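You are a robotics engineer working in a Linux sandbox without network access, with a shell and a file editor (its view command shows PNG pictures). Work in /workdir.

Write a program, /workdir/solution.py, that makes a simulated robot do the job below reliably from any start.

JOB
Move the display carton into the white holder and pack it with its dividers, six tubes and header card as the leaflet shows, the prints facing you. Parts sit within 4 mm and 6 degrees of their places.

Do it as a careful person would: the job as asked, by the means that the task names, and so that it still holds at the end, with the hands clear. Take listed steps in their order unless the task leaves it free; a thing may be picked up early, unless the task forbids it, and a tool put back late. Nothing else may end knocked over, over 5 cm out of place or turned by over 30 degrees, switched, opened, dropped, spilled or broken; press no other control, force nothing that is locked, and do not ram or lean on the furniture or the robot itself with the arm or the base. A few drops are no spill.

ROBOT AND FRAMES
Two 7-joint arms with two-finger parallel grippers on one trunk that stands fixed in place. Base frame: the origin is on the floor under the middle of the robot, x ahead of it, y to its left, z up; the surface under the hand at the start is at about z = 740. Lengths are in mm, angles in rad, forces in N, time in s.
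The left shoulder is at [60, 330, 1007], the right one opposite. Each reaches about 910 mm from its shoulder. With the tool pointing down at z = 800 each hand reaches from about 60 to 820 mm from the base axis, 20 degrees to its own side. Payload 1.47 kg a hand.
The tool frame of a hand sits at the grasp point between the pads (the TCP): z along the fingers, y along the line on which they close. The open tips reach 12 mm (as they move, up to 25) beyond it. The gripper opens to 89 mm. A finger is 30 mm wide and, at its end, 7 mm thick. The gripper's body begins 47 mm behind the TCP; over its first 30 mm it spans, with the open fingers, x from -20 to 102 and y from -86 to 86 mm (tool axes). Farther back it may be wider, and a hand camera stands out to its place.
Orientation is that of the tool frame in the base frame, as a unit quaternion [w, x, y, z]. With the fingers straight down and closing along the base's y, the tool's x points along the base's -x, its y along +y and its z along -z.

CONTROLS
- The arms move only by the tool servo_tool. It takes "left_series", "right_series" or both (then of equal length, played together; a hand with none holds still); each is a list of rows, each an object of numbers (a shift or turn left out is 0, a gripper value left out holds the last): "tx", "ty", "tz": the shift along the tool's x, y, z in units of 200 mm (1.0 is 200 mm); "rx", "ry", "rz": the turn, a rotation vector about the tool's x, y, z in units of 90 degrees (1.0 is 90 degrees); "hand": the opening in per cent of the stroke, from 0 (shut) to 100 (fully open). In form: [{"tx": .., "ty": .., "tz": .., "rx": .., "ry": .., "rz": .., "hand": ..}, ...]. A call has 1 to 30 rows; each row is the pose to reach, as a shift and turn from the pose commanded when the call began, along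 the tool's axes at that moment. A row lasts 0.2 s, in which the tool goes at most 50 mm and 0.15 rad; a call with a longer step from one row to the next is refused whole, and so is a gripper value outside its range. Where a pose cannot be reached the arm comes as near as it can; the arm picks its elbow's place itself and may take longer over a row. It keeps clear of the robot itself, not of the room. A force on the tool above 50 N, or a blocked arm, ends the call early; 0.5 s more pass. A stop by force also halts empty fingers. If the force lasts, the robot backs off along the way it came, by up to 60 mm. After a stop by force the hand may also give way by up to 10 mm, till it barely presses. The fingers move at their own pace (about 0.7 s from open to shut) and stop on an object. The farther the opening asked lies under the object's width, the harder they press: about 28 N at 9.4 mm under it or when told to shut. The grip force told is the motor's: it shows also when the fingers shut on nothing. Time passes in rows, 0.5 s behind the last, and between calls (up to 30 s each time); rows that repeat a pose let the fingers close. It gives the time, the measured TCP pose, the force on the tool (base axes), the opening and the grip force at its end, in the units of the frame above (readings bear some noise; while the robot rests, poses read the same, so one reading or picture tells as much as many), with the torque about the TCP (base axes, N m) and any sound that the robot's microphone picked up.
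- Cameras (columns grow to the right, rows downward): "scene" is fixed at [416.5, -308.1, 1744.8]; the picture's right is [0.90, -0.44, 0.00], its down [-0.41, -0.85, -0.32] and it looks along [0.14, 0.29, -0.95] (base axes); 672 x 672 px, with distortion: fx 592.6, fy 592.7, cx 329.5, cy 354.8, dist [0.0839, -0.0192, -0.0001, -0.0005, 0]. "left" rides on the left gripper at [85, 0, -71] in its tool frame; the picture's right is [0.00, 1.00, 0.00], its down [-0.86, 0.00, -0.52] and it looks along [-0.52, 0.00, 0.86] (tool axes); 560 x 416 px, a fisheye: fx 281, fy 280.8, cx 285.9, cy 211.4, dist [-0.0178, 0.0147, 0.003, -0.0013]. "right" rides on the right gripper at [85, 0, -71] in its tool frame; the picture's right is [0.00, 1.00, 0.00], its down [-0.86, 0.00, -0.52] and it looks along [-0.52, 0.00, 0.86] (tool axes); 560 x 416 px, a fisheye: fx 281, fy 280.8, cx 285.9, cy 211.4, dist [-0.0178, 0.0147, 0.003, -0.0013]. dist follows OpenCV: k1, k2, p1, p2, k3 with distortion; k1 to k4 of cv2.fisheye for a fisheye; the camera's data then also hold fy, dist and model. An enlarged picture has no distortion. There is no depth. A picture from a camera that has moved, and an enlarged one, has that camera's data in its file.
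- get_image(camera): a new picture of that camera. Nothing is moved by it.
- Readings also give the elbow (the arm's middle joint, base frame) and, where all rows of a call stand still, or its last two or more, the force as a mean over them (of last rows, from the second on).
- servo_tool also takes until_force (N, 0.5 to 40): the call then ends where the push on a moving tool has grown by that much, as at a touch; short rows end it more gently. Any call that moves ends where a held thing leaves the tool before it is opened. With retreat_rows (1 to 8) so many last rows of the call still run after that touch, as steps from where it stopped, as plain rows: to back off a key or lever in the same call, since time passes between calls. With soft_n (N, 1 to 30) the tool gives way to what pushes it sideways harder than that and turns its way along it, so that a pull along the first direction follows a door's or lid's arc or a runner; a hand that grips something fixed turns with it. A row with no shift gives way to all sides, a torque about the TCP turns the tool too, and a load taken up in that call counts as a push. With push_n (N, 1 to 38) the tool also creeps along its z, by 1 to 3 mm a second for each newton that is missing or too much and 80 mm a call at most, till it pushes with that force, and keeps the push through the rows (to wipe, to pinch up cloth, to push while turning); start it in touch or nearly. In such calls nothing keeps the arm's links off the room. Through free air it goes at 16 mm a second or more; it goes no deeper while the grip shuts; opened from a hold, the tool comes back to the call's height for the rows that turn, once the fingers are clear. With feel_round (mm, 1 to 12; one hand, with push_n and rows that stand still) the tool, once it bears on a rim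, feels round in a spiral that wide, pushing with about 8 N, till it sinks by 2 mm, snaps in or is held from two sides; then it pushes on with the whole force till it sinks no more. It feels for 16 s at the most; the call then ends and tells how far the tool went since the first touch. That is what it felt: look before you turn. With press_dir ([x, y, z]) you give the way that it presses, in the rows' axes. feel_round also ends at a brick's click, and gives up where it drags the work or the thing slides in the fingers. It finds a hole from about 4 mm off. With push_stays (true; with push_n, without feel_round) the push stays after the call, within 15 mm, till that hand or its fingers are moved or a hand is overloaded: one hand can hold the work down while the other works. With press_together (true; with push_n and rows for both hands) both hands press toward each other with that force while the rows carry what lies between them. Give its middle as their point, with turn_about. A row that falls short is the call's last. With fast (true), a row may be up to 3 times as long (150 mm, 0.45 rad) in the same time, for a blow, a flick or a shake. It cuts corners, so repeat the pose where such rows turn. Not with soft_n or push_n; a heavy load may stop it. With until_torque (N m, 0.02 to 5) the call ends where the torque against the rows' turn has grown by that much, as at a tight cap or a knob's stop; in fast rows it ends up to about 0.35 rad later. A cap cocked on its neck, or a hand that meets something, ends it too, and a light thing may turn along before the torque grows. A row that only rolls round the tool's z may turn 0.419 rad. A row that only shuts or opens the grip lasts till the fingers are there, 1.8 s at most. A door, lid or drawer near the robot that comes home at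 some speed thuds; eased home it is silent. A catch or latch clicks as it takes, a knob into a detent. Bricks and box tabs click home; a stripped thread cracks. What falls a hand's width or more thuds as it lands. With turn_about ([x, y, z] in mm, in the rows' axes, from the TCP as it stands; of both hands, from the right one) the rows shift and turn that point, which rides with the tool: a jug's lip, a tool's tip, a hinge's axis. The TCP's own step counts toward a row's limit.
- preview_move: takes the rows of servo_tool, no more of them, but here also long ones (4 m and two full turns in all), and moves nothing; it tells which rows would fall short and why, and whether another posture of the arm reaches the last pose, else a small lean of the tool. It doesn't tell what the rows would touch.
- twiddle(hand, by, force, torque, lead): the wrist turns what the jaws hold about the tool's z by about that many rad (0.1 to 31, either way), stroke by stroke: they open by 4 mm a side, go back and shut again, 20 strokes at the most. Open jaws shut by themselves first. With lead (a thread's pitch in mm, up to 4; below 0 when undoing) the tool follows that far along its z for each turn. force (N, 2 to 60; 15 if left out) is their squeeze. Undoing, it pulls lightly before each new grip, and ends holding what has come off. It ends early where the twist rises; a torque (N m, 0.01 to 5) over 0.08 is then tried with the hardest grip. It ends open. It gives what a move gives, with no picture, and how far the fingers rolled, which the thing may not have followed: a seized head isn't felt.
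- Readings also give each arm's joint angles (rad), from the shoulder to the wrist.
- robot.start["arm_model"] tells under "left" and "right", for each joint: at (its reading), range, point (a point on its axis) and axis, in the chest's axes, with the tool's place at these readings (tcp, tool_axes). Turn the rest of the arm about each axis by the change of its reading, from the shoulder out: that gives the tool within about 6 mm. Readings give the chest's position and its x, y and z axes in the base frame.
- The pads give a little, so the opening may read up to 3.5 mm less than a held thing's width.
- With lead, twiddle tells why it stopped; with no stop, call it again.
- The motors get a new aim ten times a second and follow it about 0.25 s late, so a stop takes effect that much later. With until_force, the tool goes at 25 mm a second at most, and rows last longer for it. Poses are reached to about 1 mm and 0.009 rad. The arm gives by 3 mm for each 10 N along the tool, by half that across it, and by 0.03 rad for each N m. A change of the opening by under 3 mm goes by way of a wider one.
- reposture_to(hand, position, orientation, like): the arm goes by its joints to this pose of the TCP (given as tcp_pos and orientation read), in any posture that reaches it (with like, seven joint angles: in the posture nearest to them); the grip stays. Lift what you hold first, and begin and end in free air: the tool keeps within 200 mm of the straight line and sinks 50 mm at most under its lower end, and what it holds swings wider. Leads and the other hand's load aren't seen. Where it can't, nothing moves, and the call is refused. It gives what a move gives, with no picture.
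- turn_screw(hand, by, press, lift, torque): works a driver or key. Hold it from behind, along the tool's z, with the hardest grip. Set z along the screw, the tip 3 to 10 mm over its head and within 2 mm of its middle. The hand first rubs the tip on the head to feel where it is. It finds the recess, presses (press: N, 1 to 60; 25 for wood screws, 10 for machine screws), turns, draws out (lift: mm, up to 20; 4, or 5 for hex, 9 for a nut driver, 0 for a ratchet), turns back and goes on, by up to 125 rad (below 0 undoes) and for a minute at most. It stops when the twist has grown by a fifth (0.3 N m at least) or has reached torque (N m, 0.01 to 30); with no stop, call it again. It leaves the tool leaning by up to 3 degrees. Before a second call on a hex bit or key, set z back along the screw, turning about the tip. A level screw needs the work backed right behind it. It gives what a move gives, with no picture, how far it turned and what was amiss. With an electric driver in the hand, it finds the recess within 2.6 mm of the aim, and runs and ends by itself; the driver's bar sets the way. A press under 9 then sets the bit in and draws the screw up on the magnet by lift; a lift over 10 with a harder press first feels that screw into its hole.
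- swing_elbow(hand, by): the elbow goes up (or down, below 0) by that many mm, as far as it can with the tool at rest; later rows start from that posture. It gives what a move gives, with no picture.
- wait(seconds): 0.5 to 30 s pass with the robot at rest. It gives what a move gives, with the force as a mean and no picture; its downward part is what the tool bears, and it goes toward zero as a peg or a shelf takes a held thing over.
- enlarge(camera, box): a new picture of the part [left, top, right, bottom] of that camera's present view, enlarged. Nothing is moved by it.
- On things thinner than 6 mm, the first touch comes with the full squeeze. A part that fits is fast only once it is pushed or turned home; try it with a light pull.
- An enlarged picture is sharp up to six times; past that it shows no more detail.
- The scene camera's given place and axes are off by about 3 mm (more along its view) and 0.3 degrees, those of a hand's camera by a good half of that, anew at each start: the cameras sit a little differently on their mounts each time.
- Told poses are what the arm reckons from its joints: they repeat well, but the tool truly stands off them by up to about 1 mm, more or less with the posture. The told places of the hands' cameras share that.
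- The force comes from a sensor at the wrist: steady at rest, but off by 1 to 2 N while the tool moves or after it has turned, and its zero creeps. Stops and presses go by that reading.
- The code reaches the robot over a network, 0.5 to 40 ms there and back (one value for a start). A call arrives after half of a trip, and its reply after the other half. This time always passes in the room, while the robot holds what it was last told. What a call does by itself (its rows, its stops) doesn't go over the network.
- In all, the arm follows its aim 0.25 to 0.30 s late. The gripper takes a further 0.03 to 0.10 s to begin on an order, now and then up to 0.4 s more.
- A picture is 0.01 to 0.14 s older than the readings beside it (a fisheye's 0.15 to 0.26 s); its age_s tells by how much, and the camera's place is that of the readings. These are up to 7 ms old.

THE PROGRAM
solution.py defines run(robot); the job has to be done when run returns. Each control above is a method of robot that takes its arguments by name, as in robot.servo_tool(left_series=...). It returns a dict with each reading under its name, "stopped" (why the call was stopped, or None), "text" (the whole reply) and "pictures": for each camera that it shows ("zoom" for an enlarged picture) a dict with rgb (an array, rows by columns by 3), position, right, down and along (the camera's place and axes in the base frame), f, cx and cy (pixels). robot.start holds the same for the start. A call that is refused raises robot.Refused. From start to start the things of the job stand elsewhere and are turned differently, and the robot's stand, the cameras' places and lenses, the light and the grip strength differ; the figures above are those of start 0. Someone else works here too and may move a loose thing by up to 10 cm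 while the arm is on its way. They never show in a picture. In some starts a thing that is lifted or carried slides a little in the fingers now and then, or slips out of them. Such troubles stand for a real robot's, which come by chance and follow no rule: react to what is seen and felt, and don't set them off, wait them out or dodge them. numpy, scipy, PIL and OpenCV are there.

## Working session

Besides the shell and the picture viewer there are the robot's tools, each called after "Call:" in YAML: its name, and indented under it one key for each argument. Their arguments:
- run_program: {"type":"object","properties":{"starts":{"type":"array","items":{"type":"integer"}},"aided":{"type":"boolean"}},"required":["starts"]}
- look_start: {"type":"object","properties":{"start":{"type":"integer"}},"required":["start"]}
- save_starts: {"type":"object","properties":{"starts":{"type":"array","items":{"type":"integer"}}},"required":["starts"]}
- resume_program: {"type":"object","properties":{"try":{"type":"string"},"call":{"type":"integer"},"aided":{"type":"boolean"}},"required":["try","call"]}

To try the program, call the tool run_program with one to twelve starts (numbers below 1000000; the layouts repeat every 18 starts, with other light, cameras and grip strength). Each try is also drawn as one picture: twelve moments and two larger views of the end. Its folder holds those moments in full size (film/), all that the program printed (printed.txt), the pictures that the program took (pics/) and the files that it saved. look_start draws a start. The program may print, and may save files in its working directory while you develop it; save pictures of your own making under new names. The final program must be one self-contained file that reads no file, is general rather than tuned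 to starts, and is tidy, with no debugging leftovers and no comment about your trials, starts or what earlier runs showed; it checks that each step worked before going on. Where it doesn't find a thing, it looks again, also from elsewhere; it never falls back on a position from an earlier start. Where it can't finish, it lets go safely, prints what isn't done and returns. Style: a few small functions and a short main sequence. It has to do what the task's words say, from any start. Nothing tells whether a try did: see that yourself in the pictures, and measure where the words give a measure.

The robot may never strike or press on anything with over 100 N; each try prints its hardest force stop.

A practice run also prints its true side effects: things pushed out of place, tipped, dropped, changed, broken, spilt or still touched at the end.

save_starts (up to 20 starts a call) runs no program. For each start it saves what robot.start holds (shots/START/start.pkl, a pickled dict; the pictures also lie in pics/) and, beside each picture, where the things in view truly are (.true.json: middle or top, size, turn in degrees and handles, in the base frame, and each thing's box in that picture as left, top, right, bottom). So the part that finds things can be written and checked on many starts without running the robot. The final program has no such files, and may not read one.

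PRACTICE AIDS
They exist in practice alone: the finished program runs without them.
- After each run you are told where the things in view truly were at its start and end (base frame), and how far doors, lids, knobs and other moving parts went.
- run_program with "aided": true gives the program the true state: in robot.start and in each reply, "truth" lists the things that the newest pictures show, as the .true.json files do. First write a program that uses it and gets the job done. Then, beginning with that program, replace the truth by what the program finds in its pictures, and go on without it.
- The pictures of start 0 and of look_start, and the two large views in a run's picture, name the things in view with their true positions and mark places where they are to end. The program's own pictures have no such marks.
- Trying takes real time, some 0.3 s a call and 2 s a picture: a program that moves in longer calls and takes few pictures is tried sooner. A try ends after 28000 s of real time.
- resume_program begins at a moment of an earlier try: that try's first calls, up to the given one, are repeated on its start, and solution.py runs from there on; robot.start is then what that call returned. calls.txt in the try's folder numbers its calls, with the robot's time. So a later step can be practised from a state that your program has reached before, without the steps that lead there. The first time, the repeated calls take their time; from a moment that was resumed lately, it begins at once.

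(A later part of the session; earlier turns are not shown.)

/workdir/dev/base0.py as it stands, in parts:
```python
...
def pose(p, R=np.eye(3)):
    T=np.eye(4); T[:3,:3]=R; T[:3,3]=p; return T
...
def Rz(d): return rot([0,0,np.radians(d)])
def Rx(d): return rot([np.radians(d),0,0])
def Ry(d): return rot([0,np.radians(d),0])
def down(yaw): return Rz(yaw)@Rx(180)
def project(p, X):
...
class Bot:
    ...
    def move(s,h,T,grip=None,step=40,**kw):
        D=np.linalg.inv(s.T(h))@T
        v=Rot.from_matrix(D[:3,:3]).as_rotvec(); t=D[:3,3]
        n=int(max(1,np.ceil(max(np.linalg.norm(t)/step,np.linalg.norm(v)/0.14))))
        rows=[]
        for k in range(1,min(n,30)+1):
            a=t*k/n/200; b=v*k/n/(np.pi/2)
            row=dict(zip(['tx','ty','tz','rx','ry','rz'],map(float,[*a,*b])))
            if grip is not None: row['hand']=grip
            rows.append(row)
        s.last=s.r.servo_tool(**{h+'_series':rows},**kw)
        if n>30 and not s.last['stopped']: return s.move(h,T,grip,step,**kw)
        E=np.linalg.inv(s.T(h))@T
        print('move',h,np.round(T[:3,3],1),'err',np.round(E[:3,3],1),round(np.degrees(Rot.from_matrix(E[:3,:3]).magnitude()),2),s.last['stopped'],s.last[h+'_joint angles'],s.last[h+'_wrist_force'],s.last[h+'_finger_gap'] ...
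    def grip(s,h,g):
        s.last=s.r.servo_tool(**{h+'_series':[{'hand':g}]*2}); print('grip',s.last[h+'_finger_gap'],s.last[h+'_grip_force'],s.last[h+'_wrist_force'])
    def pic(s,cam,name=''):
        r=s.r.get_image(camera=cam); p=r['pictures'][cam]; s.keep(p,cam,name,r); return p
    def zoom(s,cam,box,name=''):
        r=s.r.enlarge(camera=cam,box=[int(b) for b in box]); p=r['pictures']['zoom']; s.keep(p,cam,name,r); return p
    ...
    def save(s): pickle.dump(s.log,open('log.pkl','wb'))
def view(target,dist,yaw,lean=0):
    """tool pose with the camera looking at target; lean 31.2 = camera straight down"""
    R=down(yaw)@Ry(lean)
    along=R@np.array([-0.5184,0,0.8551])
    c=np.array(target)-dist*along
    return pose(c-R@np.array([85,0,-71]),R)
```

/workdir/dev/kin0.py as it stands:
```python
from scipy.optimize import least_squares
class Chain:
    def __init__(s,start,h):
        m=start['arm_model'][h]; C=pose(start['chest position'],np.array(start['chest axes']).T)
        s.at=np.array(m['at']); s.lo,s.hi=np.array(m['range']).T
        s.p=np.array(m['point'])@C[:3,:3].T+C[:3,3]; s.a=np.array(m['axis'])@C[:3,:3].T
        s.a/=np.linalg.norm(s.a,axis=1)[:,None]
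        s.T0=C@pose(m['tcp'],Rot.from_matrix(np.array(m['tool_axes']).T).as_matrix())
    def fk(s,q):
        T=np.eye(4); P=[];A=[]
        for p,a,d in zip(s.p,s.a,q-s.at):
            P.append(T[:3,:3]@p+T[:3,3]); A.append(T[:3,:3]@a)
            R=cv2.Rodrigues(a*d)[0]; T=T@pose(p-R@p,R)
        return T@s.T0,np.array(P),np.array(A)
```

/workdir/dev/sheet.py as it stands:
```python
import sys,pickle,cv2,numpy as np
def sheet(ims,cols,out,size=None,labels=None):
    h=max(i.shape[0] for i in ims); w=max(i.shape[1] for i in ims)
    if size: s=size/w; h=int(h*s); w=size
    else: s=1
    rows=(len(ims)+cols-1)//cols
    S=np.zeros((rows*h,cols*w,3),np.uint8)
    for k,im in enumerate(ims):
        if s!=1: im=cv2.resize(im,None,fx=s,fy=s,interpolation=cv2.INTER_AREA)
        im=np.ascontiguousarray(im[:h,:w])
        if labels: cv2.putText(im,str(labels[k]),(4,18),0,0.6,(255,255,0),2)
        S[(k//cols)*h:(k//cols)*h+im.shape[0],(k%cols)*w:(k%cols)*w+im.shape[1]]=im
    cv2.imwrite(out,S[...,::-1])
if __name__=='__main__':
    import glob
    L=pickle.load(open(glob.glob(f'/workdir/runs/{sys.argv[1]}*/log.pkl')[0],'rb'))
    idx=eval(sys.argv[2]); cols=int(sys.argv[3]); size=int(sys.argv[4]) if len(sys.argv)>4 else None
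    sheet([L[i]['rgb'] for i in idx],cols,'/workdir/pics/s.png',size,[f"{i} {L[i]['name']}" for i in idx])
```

```bash
cd /workdir/dev; cat >> kin0.py <<'EOF'
    def ik(s,T,q3=0.0):
        sg=np.sign(s.a[0][2])
        w=T[:3,3]-247*T[:3,2]-s.p[0]
        q=np.array([sg*np.arctan2(w[1],w[0]),0.2,q3,1.4,0,1.2,0.])
        F=s.fk(q)[0]
        x=T[:3,0]; q[6]=sg*np.arctan2(x@F[:3,1],x@F[:3,0])
        free=[0,1,3,4,5,6]
        for _ in range(60):
            F,P,A=s.fk(q)
            e=np.r_[T[:3,3]-F[:3,3],300*cv2.Rodrigues(T[:3,:3]@F[:3,:3].T)[0].ravel()]
            if np.abs(e).max()<0.05: break
            J=np.hstack([np.cross(A,F[:3,3]-P),300*A]).T[:,free]
            d=np.linalg.solve(J.T@J+100*np.eye(6),J.T@e)
            q[free]+=d*min(1,0.4/np.abs(d).max())
        else: return None
        q[6]=(q[6]+np.pi)%(2*np.pi)-np.pi
        return q
def repo(b,h,T):
    c=Chain(b.r.start,h); q=c.ik(T)
    x=Rot.from_matrix(T[:3,:3]).as_quat()
    kw={} if q is None else {'like':[float(v) for v in np.clip(q,c.lo+.02,c.hi-.02)]}
    t0=b.last['time_s']
    try:
        b.last=b.r.reposture_to(hand=h,position=[float(v) for v in T[:3,3]],orientation=[float(v) for v in (x[3],*x[:3])],**kw)
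    except b.r.Refused as e:
        print('refused',np.round(T[:3,3]),q,e); return False
    E=np.linalg.inv(b.T(h))@T
    print('repo',h,np.round(T[:3,3],1),'err',np.round(E[:3,3],1),round(np.degrees(Rot.from_matrix(E[:3,:3]).magnitude()),2),b.last['stopped'],b.last[h+'_joint angles'],None if q is None else np.round(q,2),round(b.last['time_s']-t0,1))
    return True
def zoom_at(b,cam,X,rad,name=''):
    p=dict(b.r.start['pictures'][cam])
    if cam!='scene':
        T=b.T(cam); p['position']=T[:3,:3]@[85,0,-71]+T[:3,3]; p['right']=T[:3,1]; p['down']=T[:3,:3]@[-.8551,0,-.5184]; p['along']=T[:3,:3]@[-.5184,0,.8551]
    u,v=project(p,X); h=p['f']*rad/np.linalg.norm(X-p['position']); H,W=p['rgb'].shape[:2]
    return b.zoom(cam,[max(0,u-h),max(0,v-h),min(W-1,u+h),min(H-1,v+h)],name)
EOF
cat > ex2.py <<'EOF'
def run(robot):
    b=Bot(robot)
    try:
        # left camera looks level at the right gripper
        P=np.array([450,-120,1020.])
        repo(b,'right',pose(P,down(90)))
        R=Rz(90)@Rx(180)@Ry(-58.8)
        c=P+[0,380,70]
        repo(b,'left',pose(c-R@[85,0,-71],R))
        for g in (100,50,20,0):
            b.grip('right',g)
            zoom_at(b,'left',P+[0,0,70],130,f'g{g}')
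        for yaw in (0,-90,135):
            b.move('right',pose(P,down(yaw))) if yaw!=135 else repo(b,'right',pose(P,down(yaw)))
            zoom_at(b,'left',P+[0,0,90],170,f'yaw{yaw}')
            if yaw==-90: zoom_at(b,'left',P+[0,0,20],65,f'yaw{yaw}')
        b.pic('left')
        b.pic('right')
        b.grip('right',100)
        repo(b,'right',pose([350,-450,1050],down(90)))
        repo(b,'left',pose([450,300,1050],down(-160)))
        # rack
        for X,d,yaw,lean in [((690,270,790),270,200,0),((660,270,780),200,200,-15),((700,270,790),270,-90,0),((700,270,790),270,90,0),((700,270,790),260,-135,0),((753,270,850),220,200,-20)]:
            if repo(b,'left',view(X,d,yaw,lean)): zoom_at(b,'left',np.array(X,float),115,'rack')
        repo(b,'left',pose([350,450,1050],down(-90)))
        for X,r in [((648,270,770),95),((700,270,770),95),((753,270,830),110),((365,105,773),100),((600,-20,746),125),((600,-270,746),125)]:
            zoom_at(b,'scene',np.array(X,float),r,'sc')
        for X in ((424,-175,799),(443,-88,799),(475,-334,799)):
            X=np.array(X,float)
            for yaw in (110,-20):
                if repo(b,'right',view(X,260,yaw,-20)): zoom_at(b,'right',X,65,'tube')
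    finally:
        b.save()
EOF
cat base0.py kin0.py ex2.py > ../solution.py; python3 - <<'EOF'
exec(open('base0.py').read()); exec(open('kin0.py').read())
np.set_printoptions(precision=2,suppress=True,linewidth=150)
st=pickle.load(open('../shots/9/start.pkl','rb'))
R=Rz(90)@Rx(180)@Ry(-58.8); print(R@[-.5184,0,.8551], R[:,2], R[:,0])
for X,d,yaw,lean in [((690,270,790),270,200,0),((660,270,780),200,200,-15),((700,270,790),270,-90,0),((700,270,790),270,90,0),((700,270,790),260,-135,0),((753,270,850),220,200,-20)]:
    T=view(X,d,yaw,lean); print(T[:3,3],Chain(st,'left').ik(T))
for X in ((424,-175,799),(443,-88,799),(475,-334,799)):
  for yaw in (110,-20):
    T=view(X,260,yaw,-20); print(T[:3,3],Chain(st,'right').ik(T))
EOF
```

```text
[-0. -1.  0.] [-0.   -0.86 -0.52] [ 0.    0.52 -0.86]
[638.35 251.2  949.88] [ 0.14  0.4   0.    1.57 -0.    1.18 -2.66]
[618.72 254.97 871.78] [ 0.16  0.28  0.    2.04 -0.23  0.6  -2.45]
[700.   215.03 949.88] [ 0.18  0.67  0.    1.14 -0.    1.33 -1.39]
[700.   324.97 949.88] [ 0.01  0.62  0.    1.22 -0.    1.3   1.58]
[664.8  234.8  941.33] [ 0.16  0.51  0.    1.43 -0.    1.21 -2.2 ]
[689.71 246.96 950.12] [ 0.18  0.36  0.    1.72 -0.25  0.77 -2.46]
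[390.3  -82.4  924.17] [ 0.8  -0.03  0.    2.2  -0.34  1.15 -0.95]
[ 516.6  -208.7   924.17] [0.17 0.29 0.   1.78 0.18 1.38 0.46]
[409.3    4.6  924.17] [ 0.9   0.22  0.    1.89 -0.31  1.24 -0.89]
[ 535.6  -121.7   924.17] [0.32 0.42 0.   1.59 0.22 1.41 0.6 ]
[ 441.3  -241.4   924.17] [ 0.4  -0.2   0.    2.4  -0.42  1.   -1.28]
[ 567.6  -367.7   924.17] [-0.11  0.45  0.    1.54  0.08  1.5   0.22]
```

Call:
run_program:
  starts: [9]
  aided: true

```text
start 9: the program ran to its end; ended at 66 s after 53 calls; force stops 0; side effects: none; picture: runs/004_start9/film.png
truly, at the start (base frame, mm): display carton middle [365.0, 105.0, 773.0], turned 29.0 degrees; long divider middle [700.0, 270.0, 770.0], turned -90.0 degrees; short divider middle [648.0, 316.0, 770.0], turned -90.0 degrees; short divider middle [648.0, 224.0, 770.0], turned -90.0 degrees; display tube middle [760.0, -37.0, 799.0], turned 178.0 degrees; display tube middle [424.0, -175.0, 799.0], turned 19.0 degrees; display tube middle [745.0, -116.0, 799.0], turned 167.0 degrees; display tube middle [475.0, -334.0, 799.0], turned 77.0 degrees; display tube middle [724.0, -381.0, 799.0], turned 32.0 degrees; display tube middle [443.0, -88.0, 799.0], turned 70.0 degrees; header card middle [753.0, 270.0, 831.0], turned -90.0 degrees
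truly, at the end (base frame, mm): display carton middle [365.0, 105.0, 773.0], turned 29.0 degrees; long divider middle [700.0, 270.0, 770.0], turned -90.0 degrees; short divider middle [648.0, 316.0, 770.0], turned -90.0 degrees; short divider middle [648.0, 224.0, 770.0], turned -90.0 degrees; display tube middle [760.0, -37.0, 799.0], turned 178.0 degrees; display tube middle [424.0, -175.0, 799.0], turned 19.0 degrees; display tube middle [745.0, -116.0, 799.0], turned 167.0 degrees; display tube middle [475.0, -334.0, 799.0], turned 77.0 degrees; display tube middle [724.0, -381.0, 799.0], turned 32.0 degrees; display tube middle [443.0, -88.0, 799.0], turned 70.0 degrees; header card middle [753.0, 270.0, 831.0], turned -90.0 degrees; taped parcel middle [925.0, -430.0, 767.0], turned -88.0 degrees
1.237, -1.862] [ 0.49 -0.12  0.    2.02  0.    1.24 -1.86] 5.2
grip 88.8 0.0 [-0.6, 0.2, 0.6]
repo right [ 350. -450. 1050.] err [-0.3 -0.1 -0.2] 0.16 None [-0.428, -0.565, 0.028, 2.32, 0.014, 1.389, -1.981] [-0.39 -0.57  0.    2.32  0.    1.39 -1.96] 2.6
repo left [ 450.  300. 1050.] err [ 0.1  0.3 -0. ] 0.25 None [0.134, -0.297, -0.052, 2.105, -0.012, 1.335, -2.707] [ 0.08 -0.3   0.    2.11 -0.    1.33 -2.72] 5.2
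repo left [638.3 251.2 949.9] err [ 0.2  0.3 -0.4] 0.14 None [0.154, 0.398, -0.021, 1.569, 0.009, 1.175, -2.665] [ 0.14  0.4   0.    1.57 -0.    1.18 -2.66] 1.7
repo left [618.7 255.  871.8] err [ 0.4 -0.2 -0.1] 0.24 None [0.18, 0.286, -0.016, 2.039, -0.22, 0.602, -2.463] [ 0.16  0.28  0.    2.04 -0.23  0.6  -2.45] 1.4
repo left [700.  215.  949.9] err [-0.2  0.2  0.7] 0.18 None [0.18, 0.672, -0.005, 1.14, 0.005, 1.33, -1.396] [ 0.18  0.67  0.    1.14 -0.    1.33 -1.39] 1.9
repo left [700.  325.  949.9] err [-0.2  0.3  0.1] 0.3 None [0.023, 0.62, -0.026, 1.227, 0.019, 1.293, 1.573] [ 0.01  0.62  0.    1.22 -0.    1.3   1.58] 4.1
repo left [664.8 234.8 941.3] err [ 0.6 -0.   0.3] 0.14 None [0.126, 0.508, 0.04, 1.424, -0.021, 1.208, -2.189] [ 0.16  0.51  0.    1.43 -0.    1.21 -2.2 ] 5.0
repo left [689.7 247.  950.1] err [ 0.1 -0.6  0.6] 0.25 None [0.138, 0.361, 0.042, 1.723, -0.267, 0.77, -2.452] [ 0.18  0.36  0.    1.72 -0.25  0.77 -2.46] 1.3
repo left [ 350.  450. 1050.] err [ 0.  -0.7 -0.5] 0.36 None [-0.428, -0.569, 0.026, 2.323, 0.016, 1.388, -1.976] [-0.39 -0.57  0.    2.32 -0.    1.39 -1.96] 1.8
repo right [390.3 -82.4 924.2] err [-1.  -1.3  0.2] 0.35 None [0.731, -0.019, 0.073, 2.19, -0.344, 1.155, -0.944] [ 0.8  -0.03  0.    2.2  -0.34  1.15 -0.95] 2.2
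repo right [ 516.6 -208.7  924.2] err [ 0.7  0.8 -0.2] 0.11 None [0.183, 0.286, -0.007, 1.778, 0.178, 1.386, 0.466] [0.17 0.29 0.   1.78 0.18 1.38 0.46] 3.2
repo right [409.3   4.6 924.2] err [-0.7 -0.6 -0.1] 0.28 None [0.862, 0.225, 0.04, 1.883, -0.325, 1.241, -0.883] [ 0.9   0.22  0.    1.89 -0.31  1.24 -0.89] 2.4
repo right [ 535.6 -121.7  924.2] err [ 0.4  0.3 -0. ] 0.25 None [0.318, 0.417, 0.002, 1.593, 0.213, 1.412, 0.607] [0.32 0.42 0.   1.59 0.22 1.41 0.6 ] 2.4
repo right [ 441.3 -241.4  924.2] err [-0.3 -0.2  0.2] 0.05 None [0.4, -0.194, 0.003, 2.4, -0.417, 0.997, -1.278] [ 0.4  -0.2   0.    2.4  -0.42  1.   -1.28] 2.9
repo right [ 567.6 -367.7  924.2] err [ 0.2 -0.1 -0.6] 0.27 None [-0.11, 0.445, -0.002, 1.541, 0.079, 1.494, 0.218] [-0.11  0.45  0.    1.54  0.08  1.5   0.22] 2.5
```

```bash
cd /workdir/dev; python3 sheet.py 004 "[0,1,2,3,4,5,6,7,9]" 3 560
```

```text
(no output)
```

View /workdir/pics/s.png

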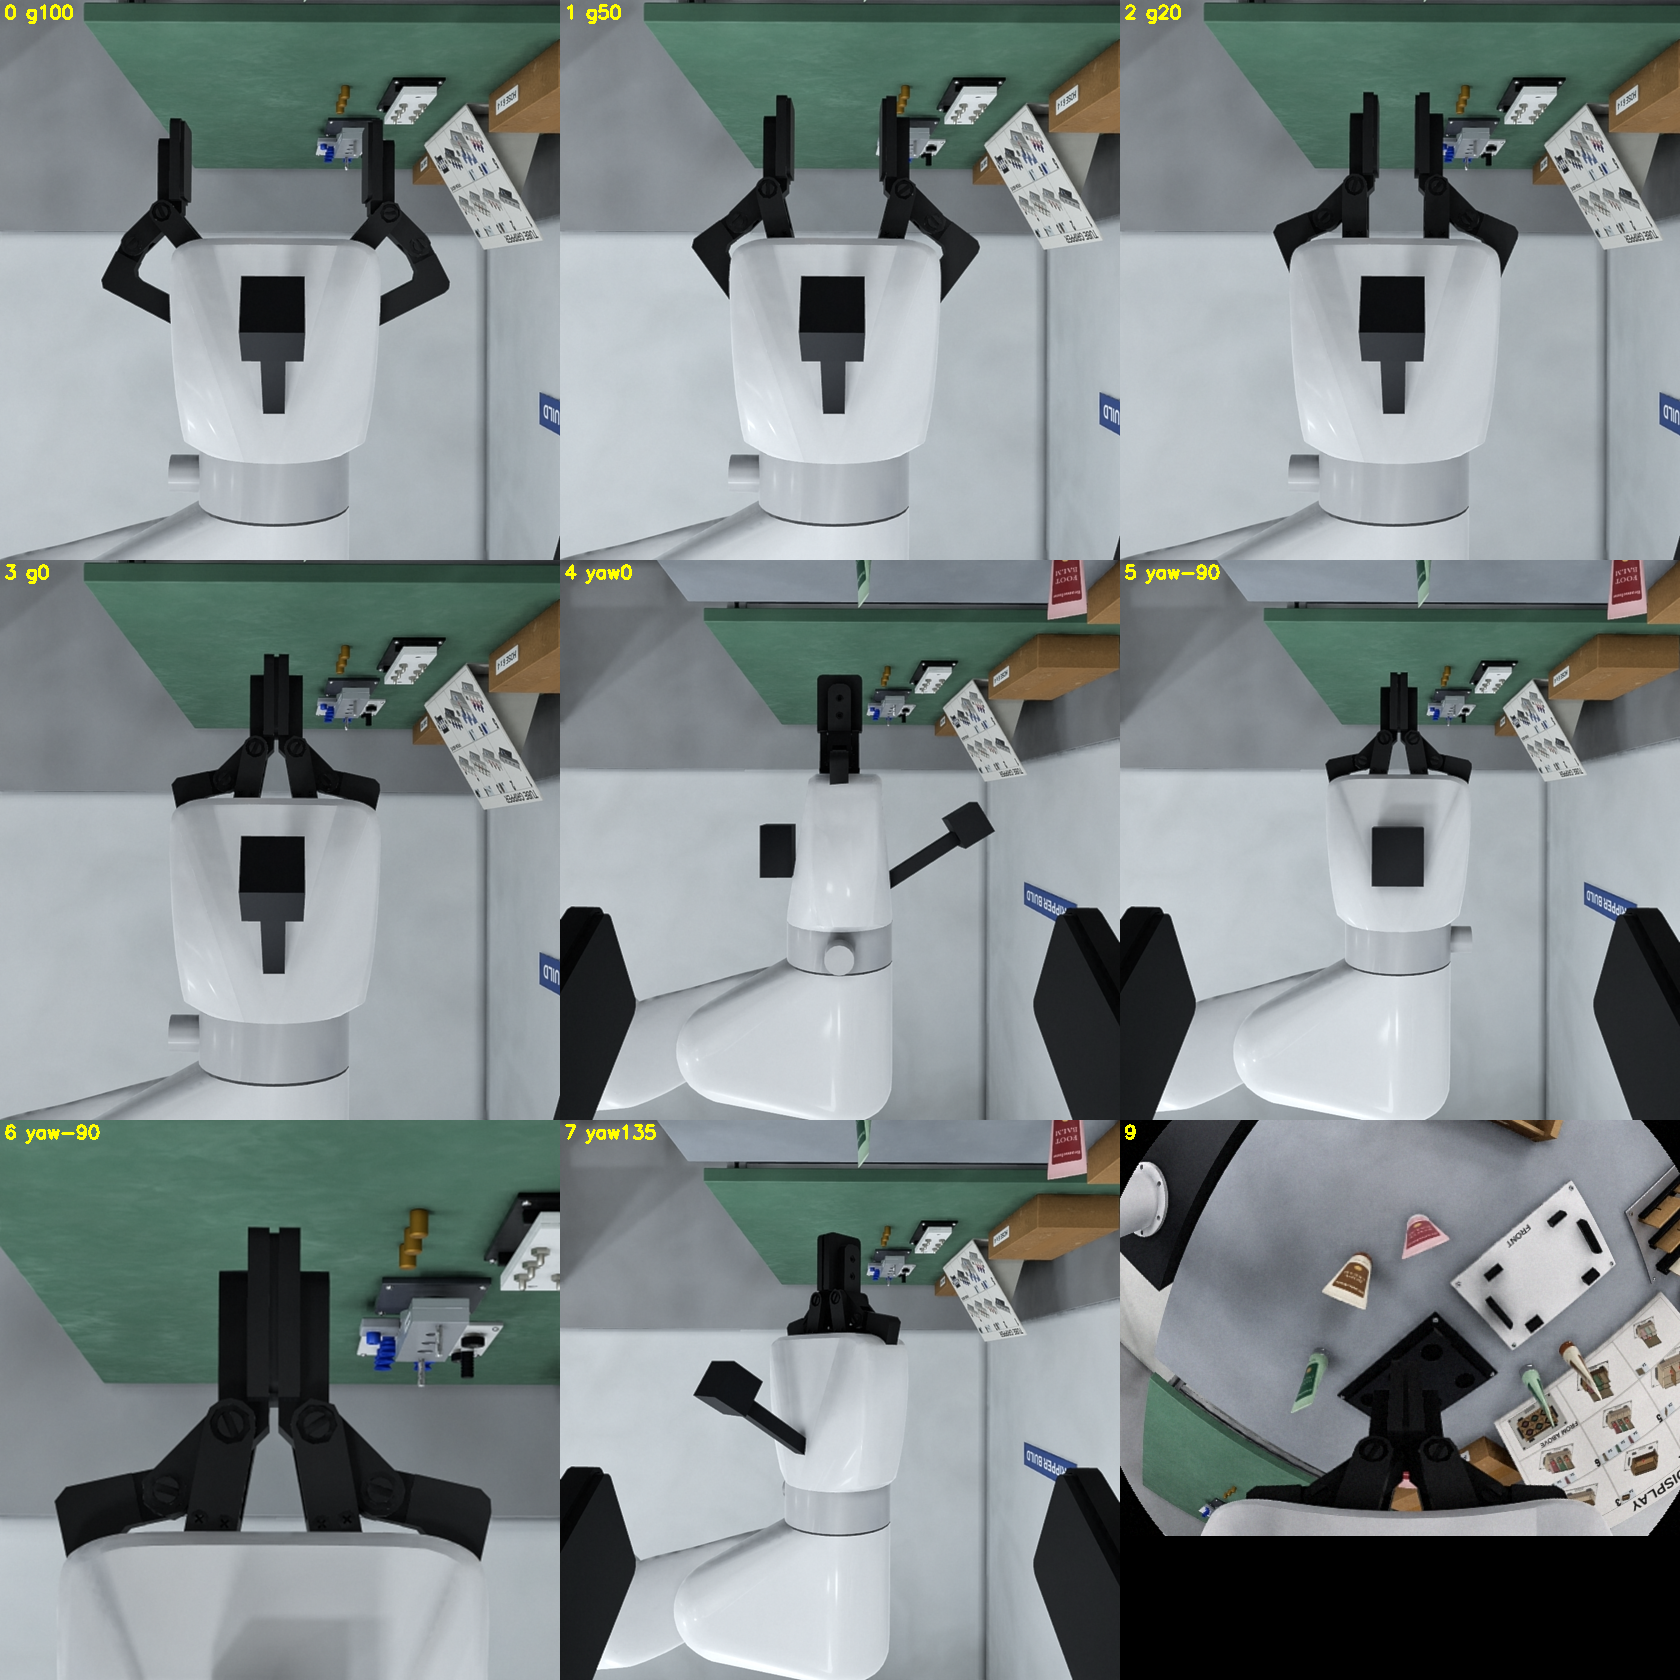

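```bash
cd /workdir/dev; cat > tools.py <<'EOF'
exec(open('/workdir/dev/base0.py').read())
import glob,json
from sheet import sheet
np.set_printoptions(precision=2,suppress=True,linewidth=160)
def load(n): return pickle.load(open(glob.glob(f'/workdir/runs/{n}*/log.pkl')[0],'rb'))
def rect(p,o,u,v,ur,vr,s=3,grid=10,gamma=1):
    a=np.arange(ur[0],ur[1],1/s); b=np.arange(vr[0],vr[1],1/s)
    X=np.asarray(o,float)+a[None,:,None]*np.asarray(u,float)+b[:,None,None]*np.asarray(v,float)
    m=project(p,X).astype(np.float32)
    im=cv2.remap(p['rgb'],m[...,0],m[...,1],cv2.INTER_CUBIC)
    if gamma!=1: im=(255*(im/255.)**gamma).astype(np.uint8)
    if grid:
        ov=im.copy()
        for x in range(int(np.ceil(ur[0]/grid))*grid,int(ur[1]),grid):
            k=int(round((x-ur[0])*s)); cv2.line(ov,(k,0),(k,im.shape[0]),(0,255,255) if x%(5*grid) else (255,0,0),1)
        for y in range(int(np.ceil(vr[0]/grid))*grid,int(vr[1]),grid):
            k=int(round((y-vr[0])*s)); cv2.line(ov,(0,k),(im.shape[1],k),(0,255,255) if y%(5*grid) else (255,0,0),1)
        im=cv2.addWeighted(im,.65,ov,.35,0)
        st=grid*(2 if s*grid<40 else 1)
        for x in range(int(np.ceil(ur[0]/st))*st,int(ur[1]),st): cv2.putText(im,str(x),(int((x-ur[0])*s)-8,im.shape[0]-4),0,.38,(255,0,255),1)
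        for y in range(int(np.ceil(vr[0]/st))*st,int(vr[1]),st): cv2.putText(im,str(y),(0,int((y-vr[0])*s)+4),0,.38,(255,0,255),1)
    return im
EOF
python3 - <<'EOF'
exec(open('tools.py').read())
L=load('004'); ims=[]
for i in (0,1,2,3):
    T=L[i]['TR']; ims.append(rect(L[i],T[:3,3],T[:3,1],T[:3,2],(-95,95),(-190,35),2.8,gamma=.6)); print(L[i]['gap'])
T=L[4]['TR']; ims.append(rect(L[4],T[:3,3],T[:3,0],T[:3,2],(-75,115),(-190,35),2.8,gamma=.6))
T=L[6]['TR']; ims.append(rect(L[6],T[:3,3],T[:3,1],T[:3,2],(-53,53),(-70,35),5,gamma=.6))
sheet(ims,3,'../pics/s.png')
EOF
```

```text
(88.8, 88.8)
(88.8, 43.9)
(88.8, 18.5)
(88.8, 0.0)
```

View /workdir/pics/s.png

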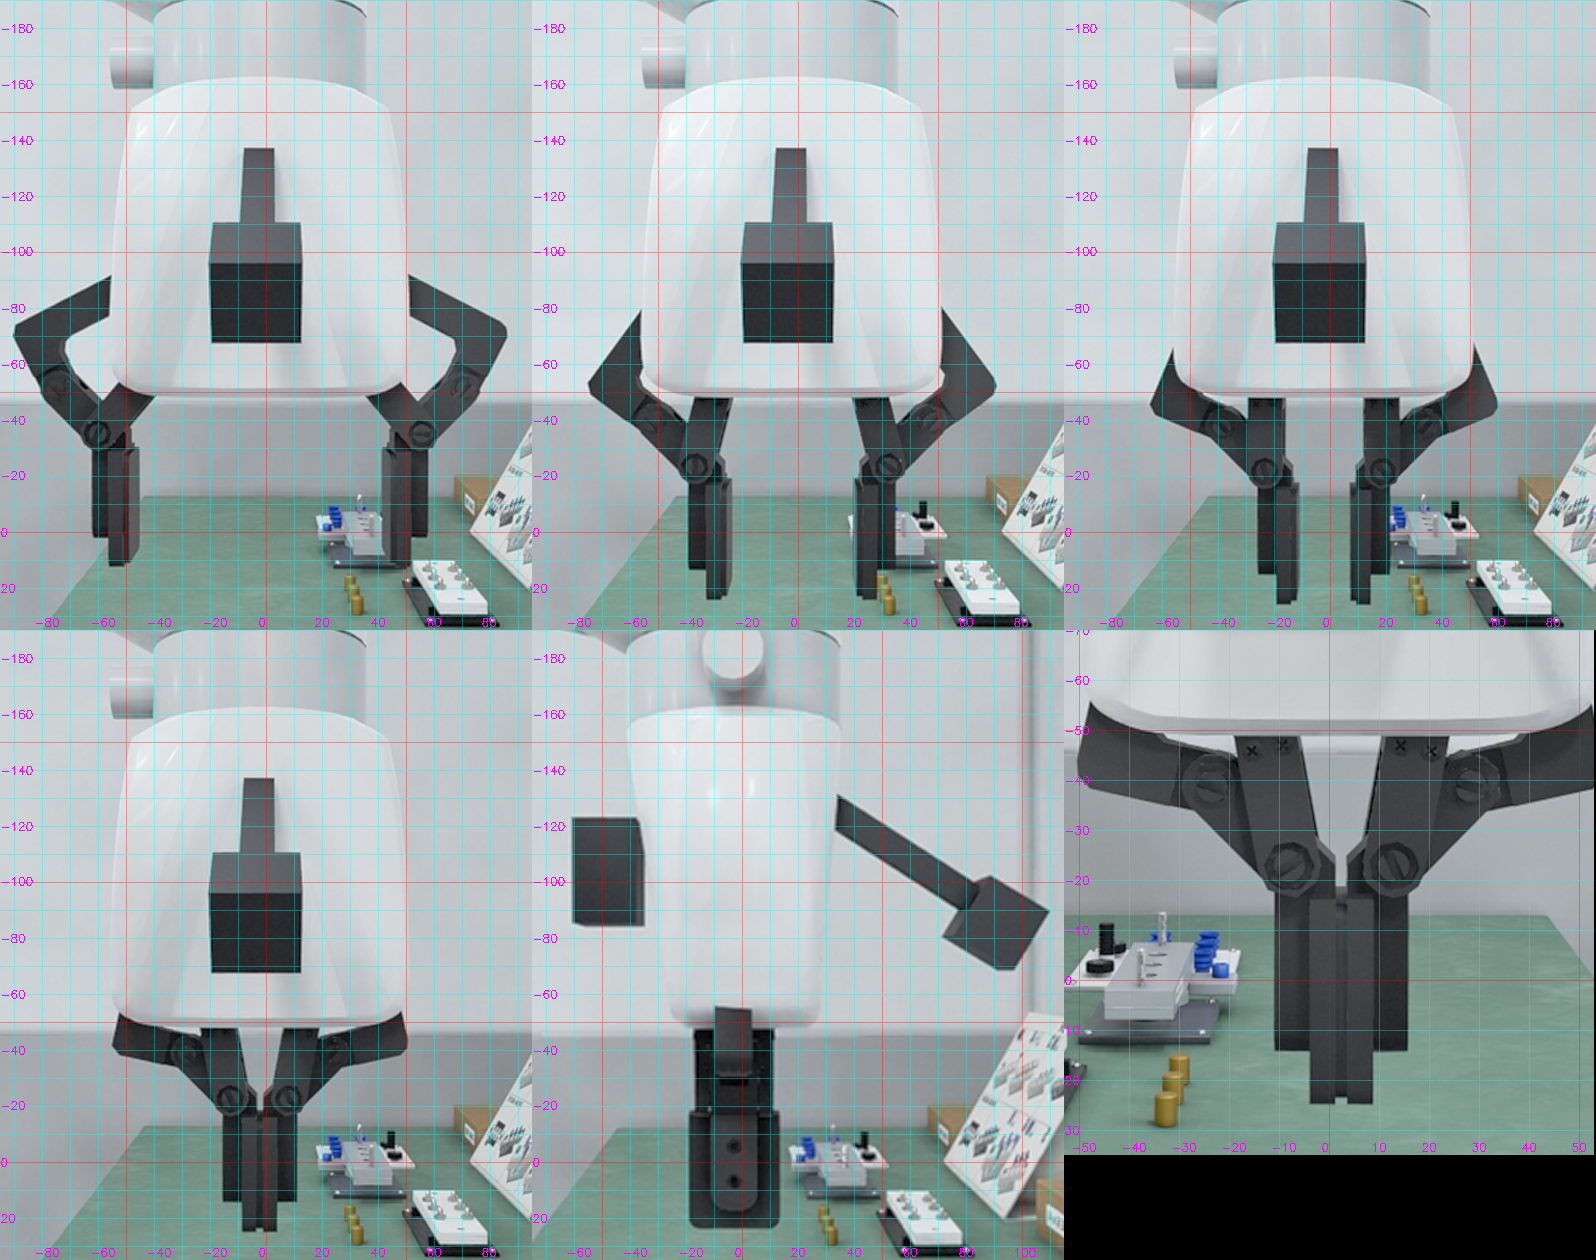

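```bash
cd /workdir/dev; python3 sheet.py 004 "[10,11,12,13,14,15,16,17,18]" 3 600; cp ../pics/s.png ../pics/s1.png;  python3 sheet.py 004 "[19,20,21,22,23,24,25,26,27]" 3 520
```

```text
(no output)
```

View /workdir/pics/s1.png

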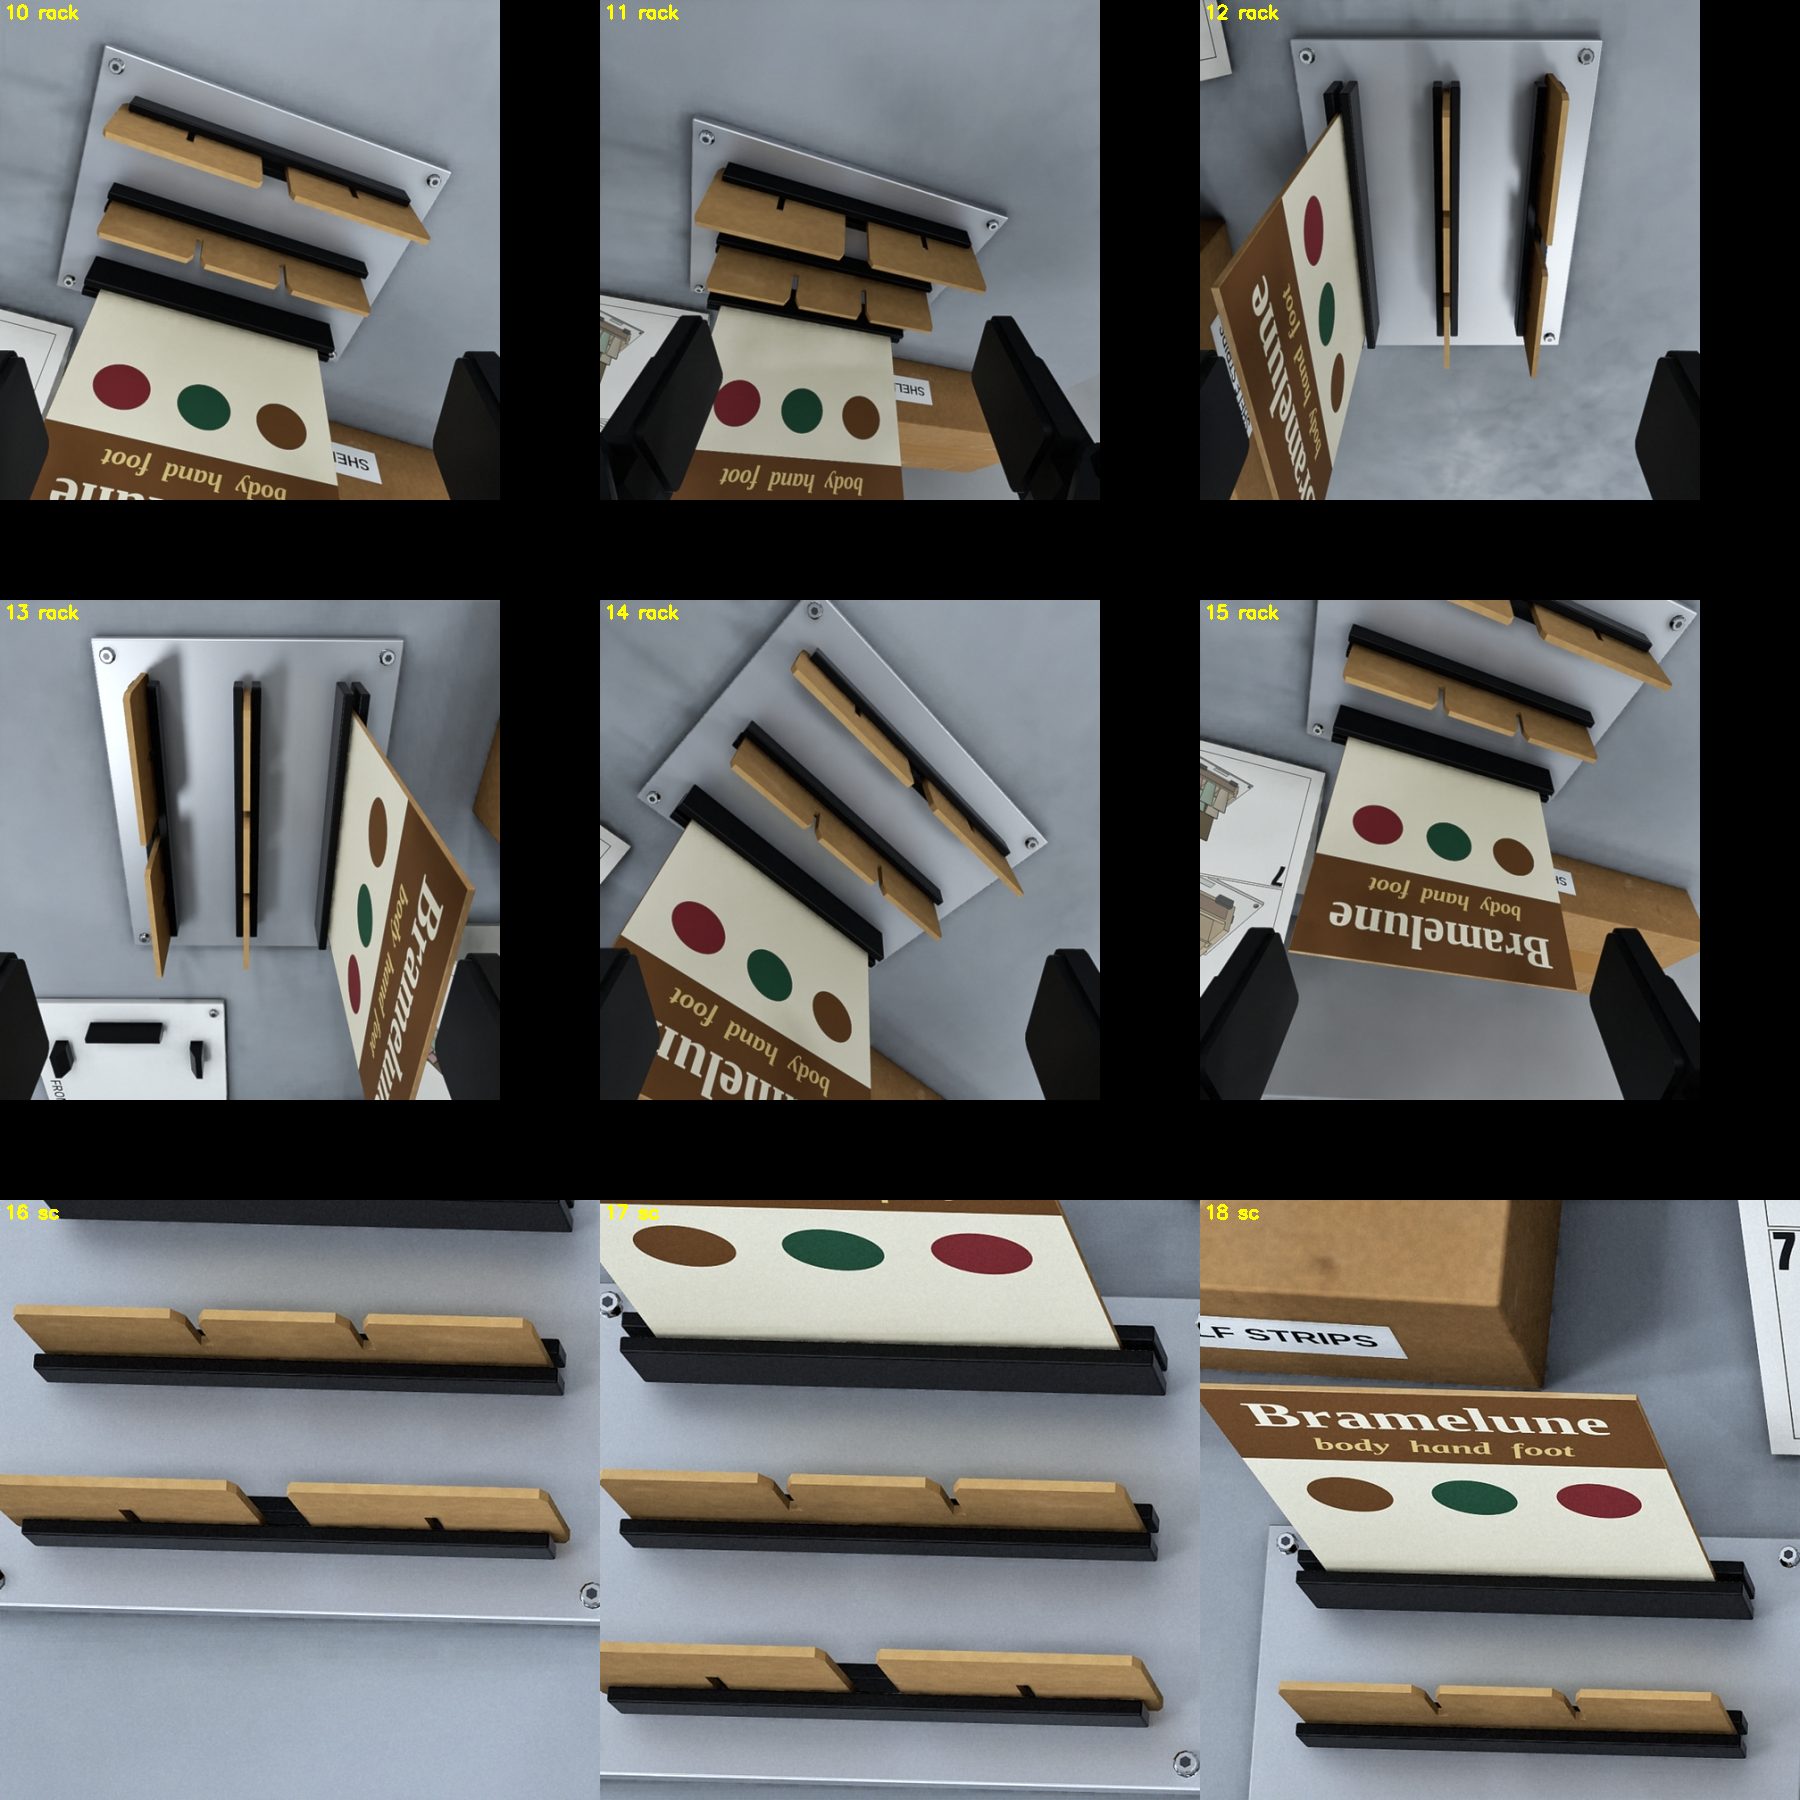

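View /workdir/pics/s.png

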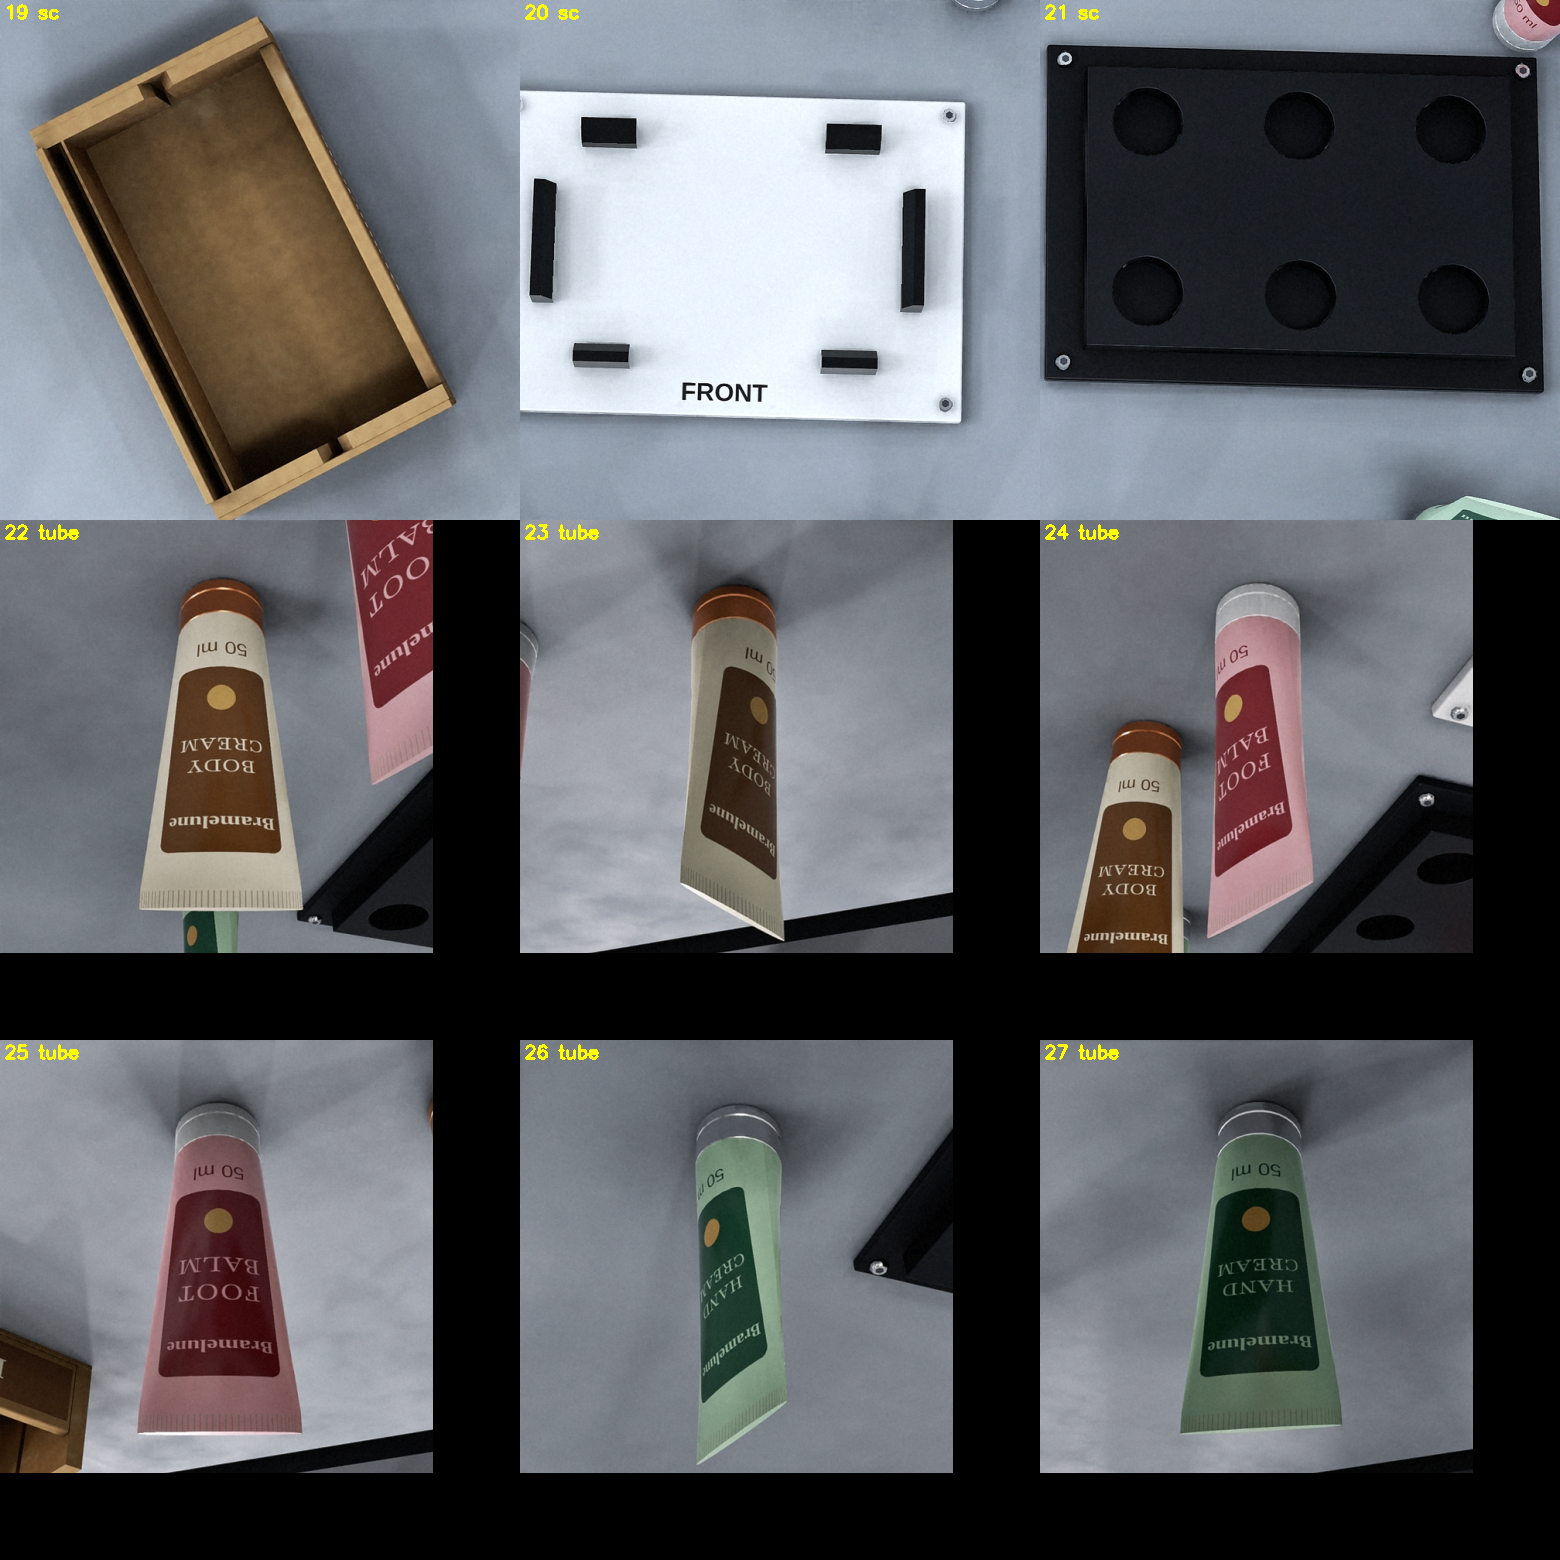

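```bash
cd /workdir/dev; python3 - <<'EOF'
exec(open('tools.py').read())
L=load('004'); M=load('003'); ims=[]
ims.append(rect(M[7],[600,-30,746],[0,-1,0],[-1,0,0],(-120,120),(-90,90),3.5,gamma=.7))
ims.append(rect(L[20],[600,-30,746],[0,-1,0],[-1,0,0],(-120,120),(-90,90),3.5,gamma=.7))
R=Rz(119)
ims.append(rect(M[17],[365,105,796],-R[:,1],-R[:,0],(-92,92),(-60,60),4.5))
ims.append(rect(L[19],[365,105,796],-R[:,1],-R[:,0],(-92,92),(-60,60),4.5))
ims.append(rect(L[11],[698.5,270,746],[0,-1,0],[0,0,-1],(-92,92),(-60,10),4.5))
ims.append(rect(L[11],[646.5,270,746],[0,-1,0],[0,0,-1],(-92,92),(-60,10),4.5))
sheet(ims,2,'../pics/s.png')
EOF
```

```text
(no output)
```

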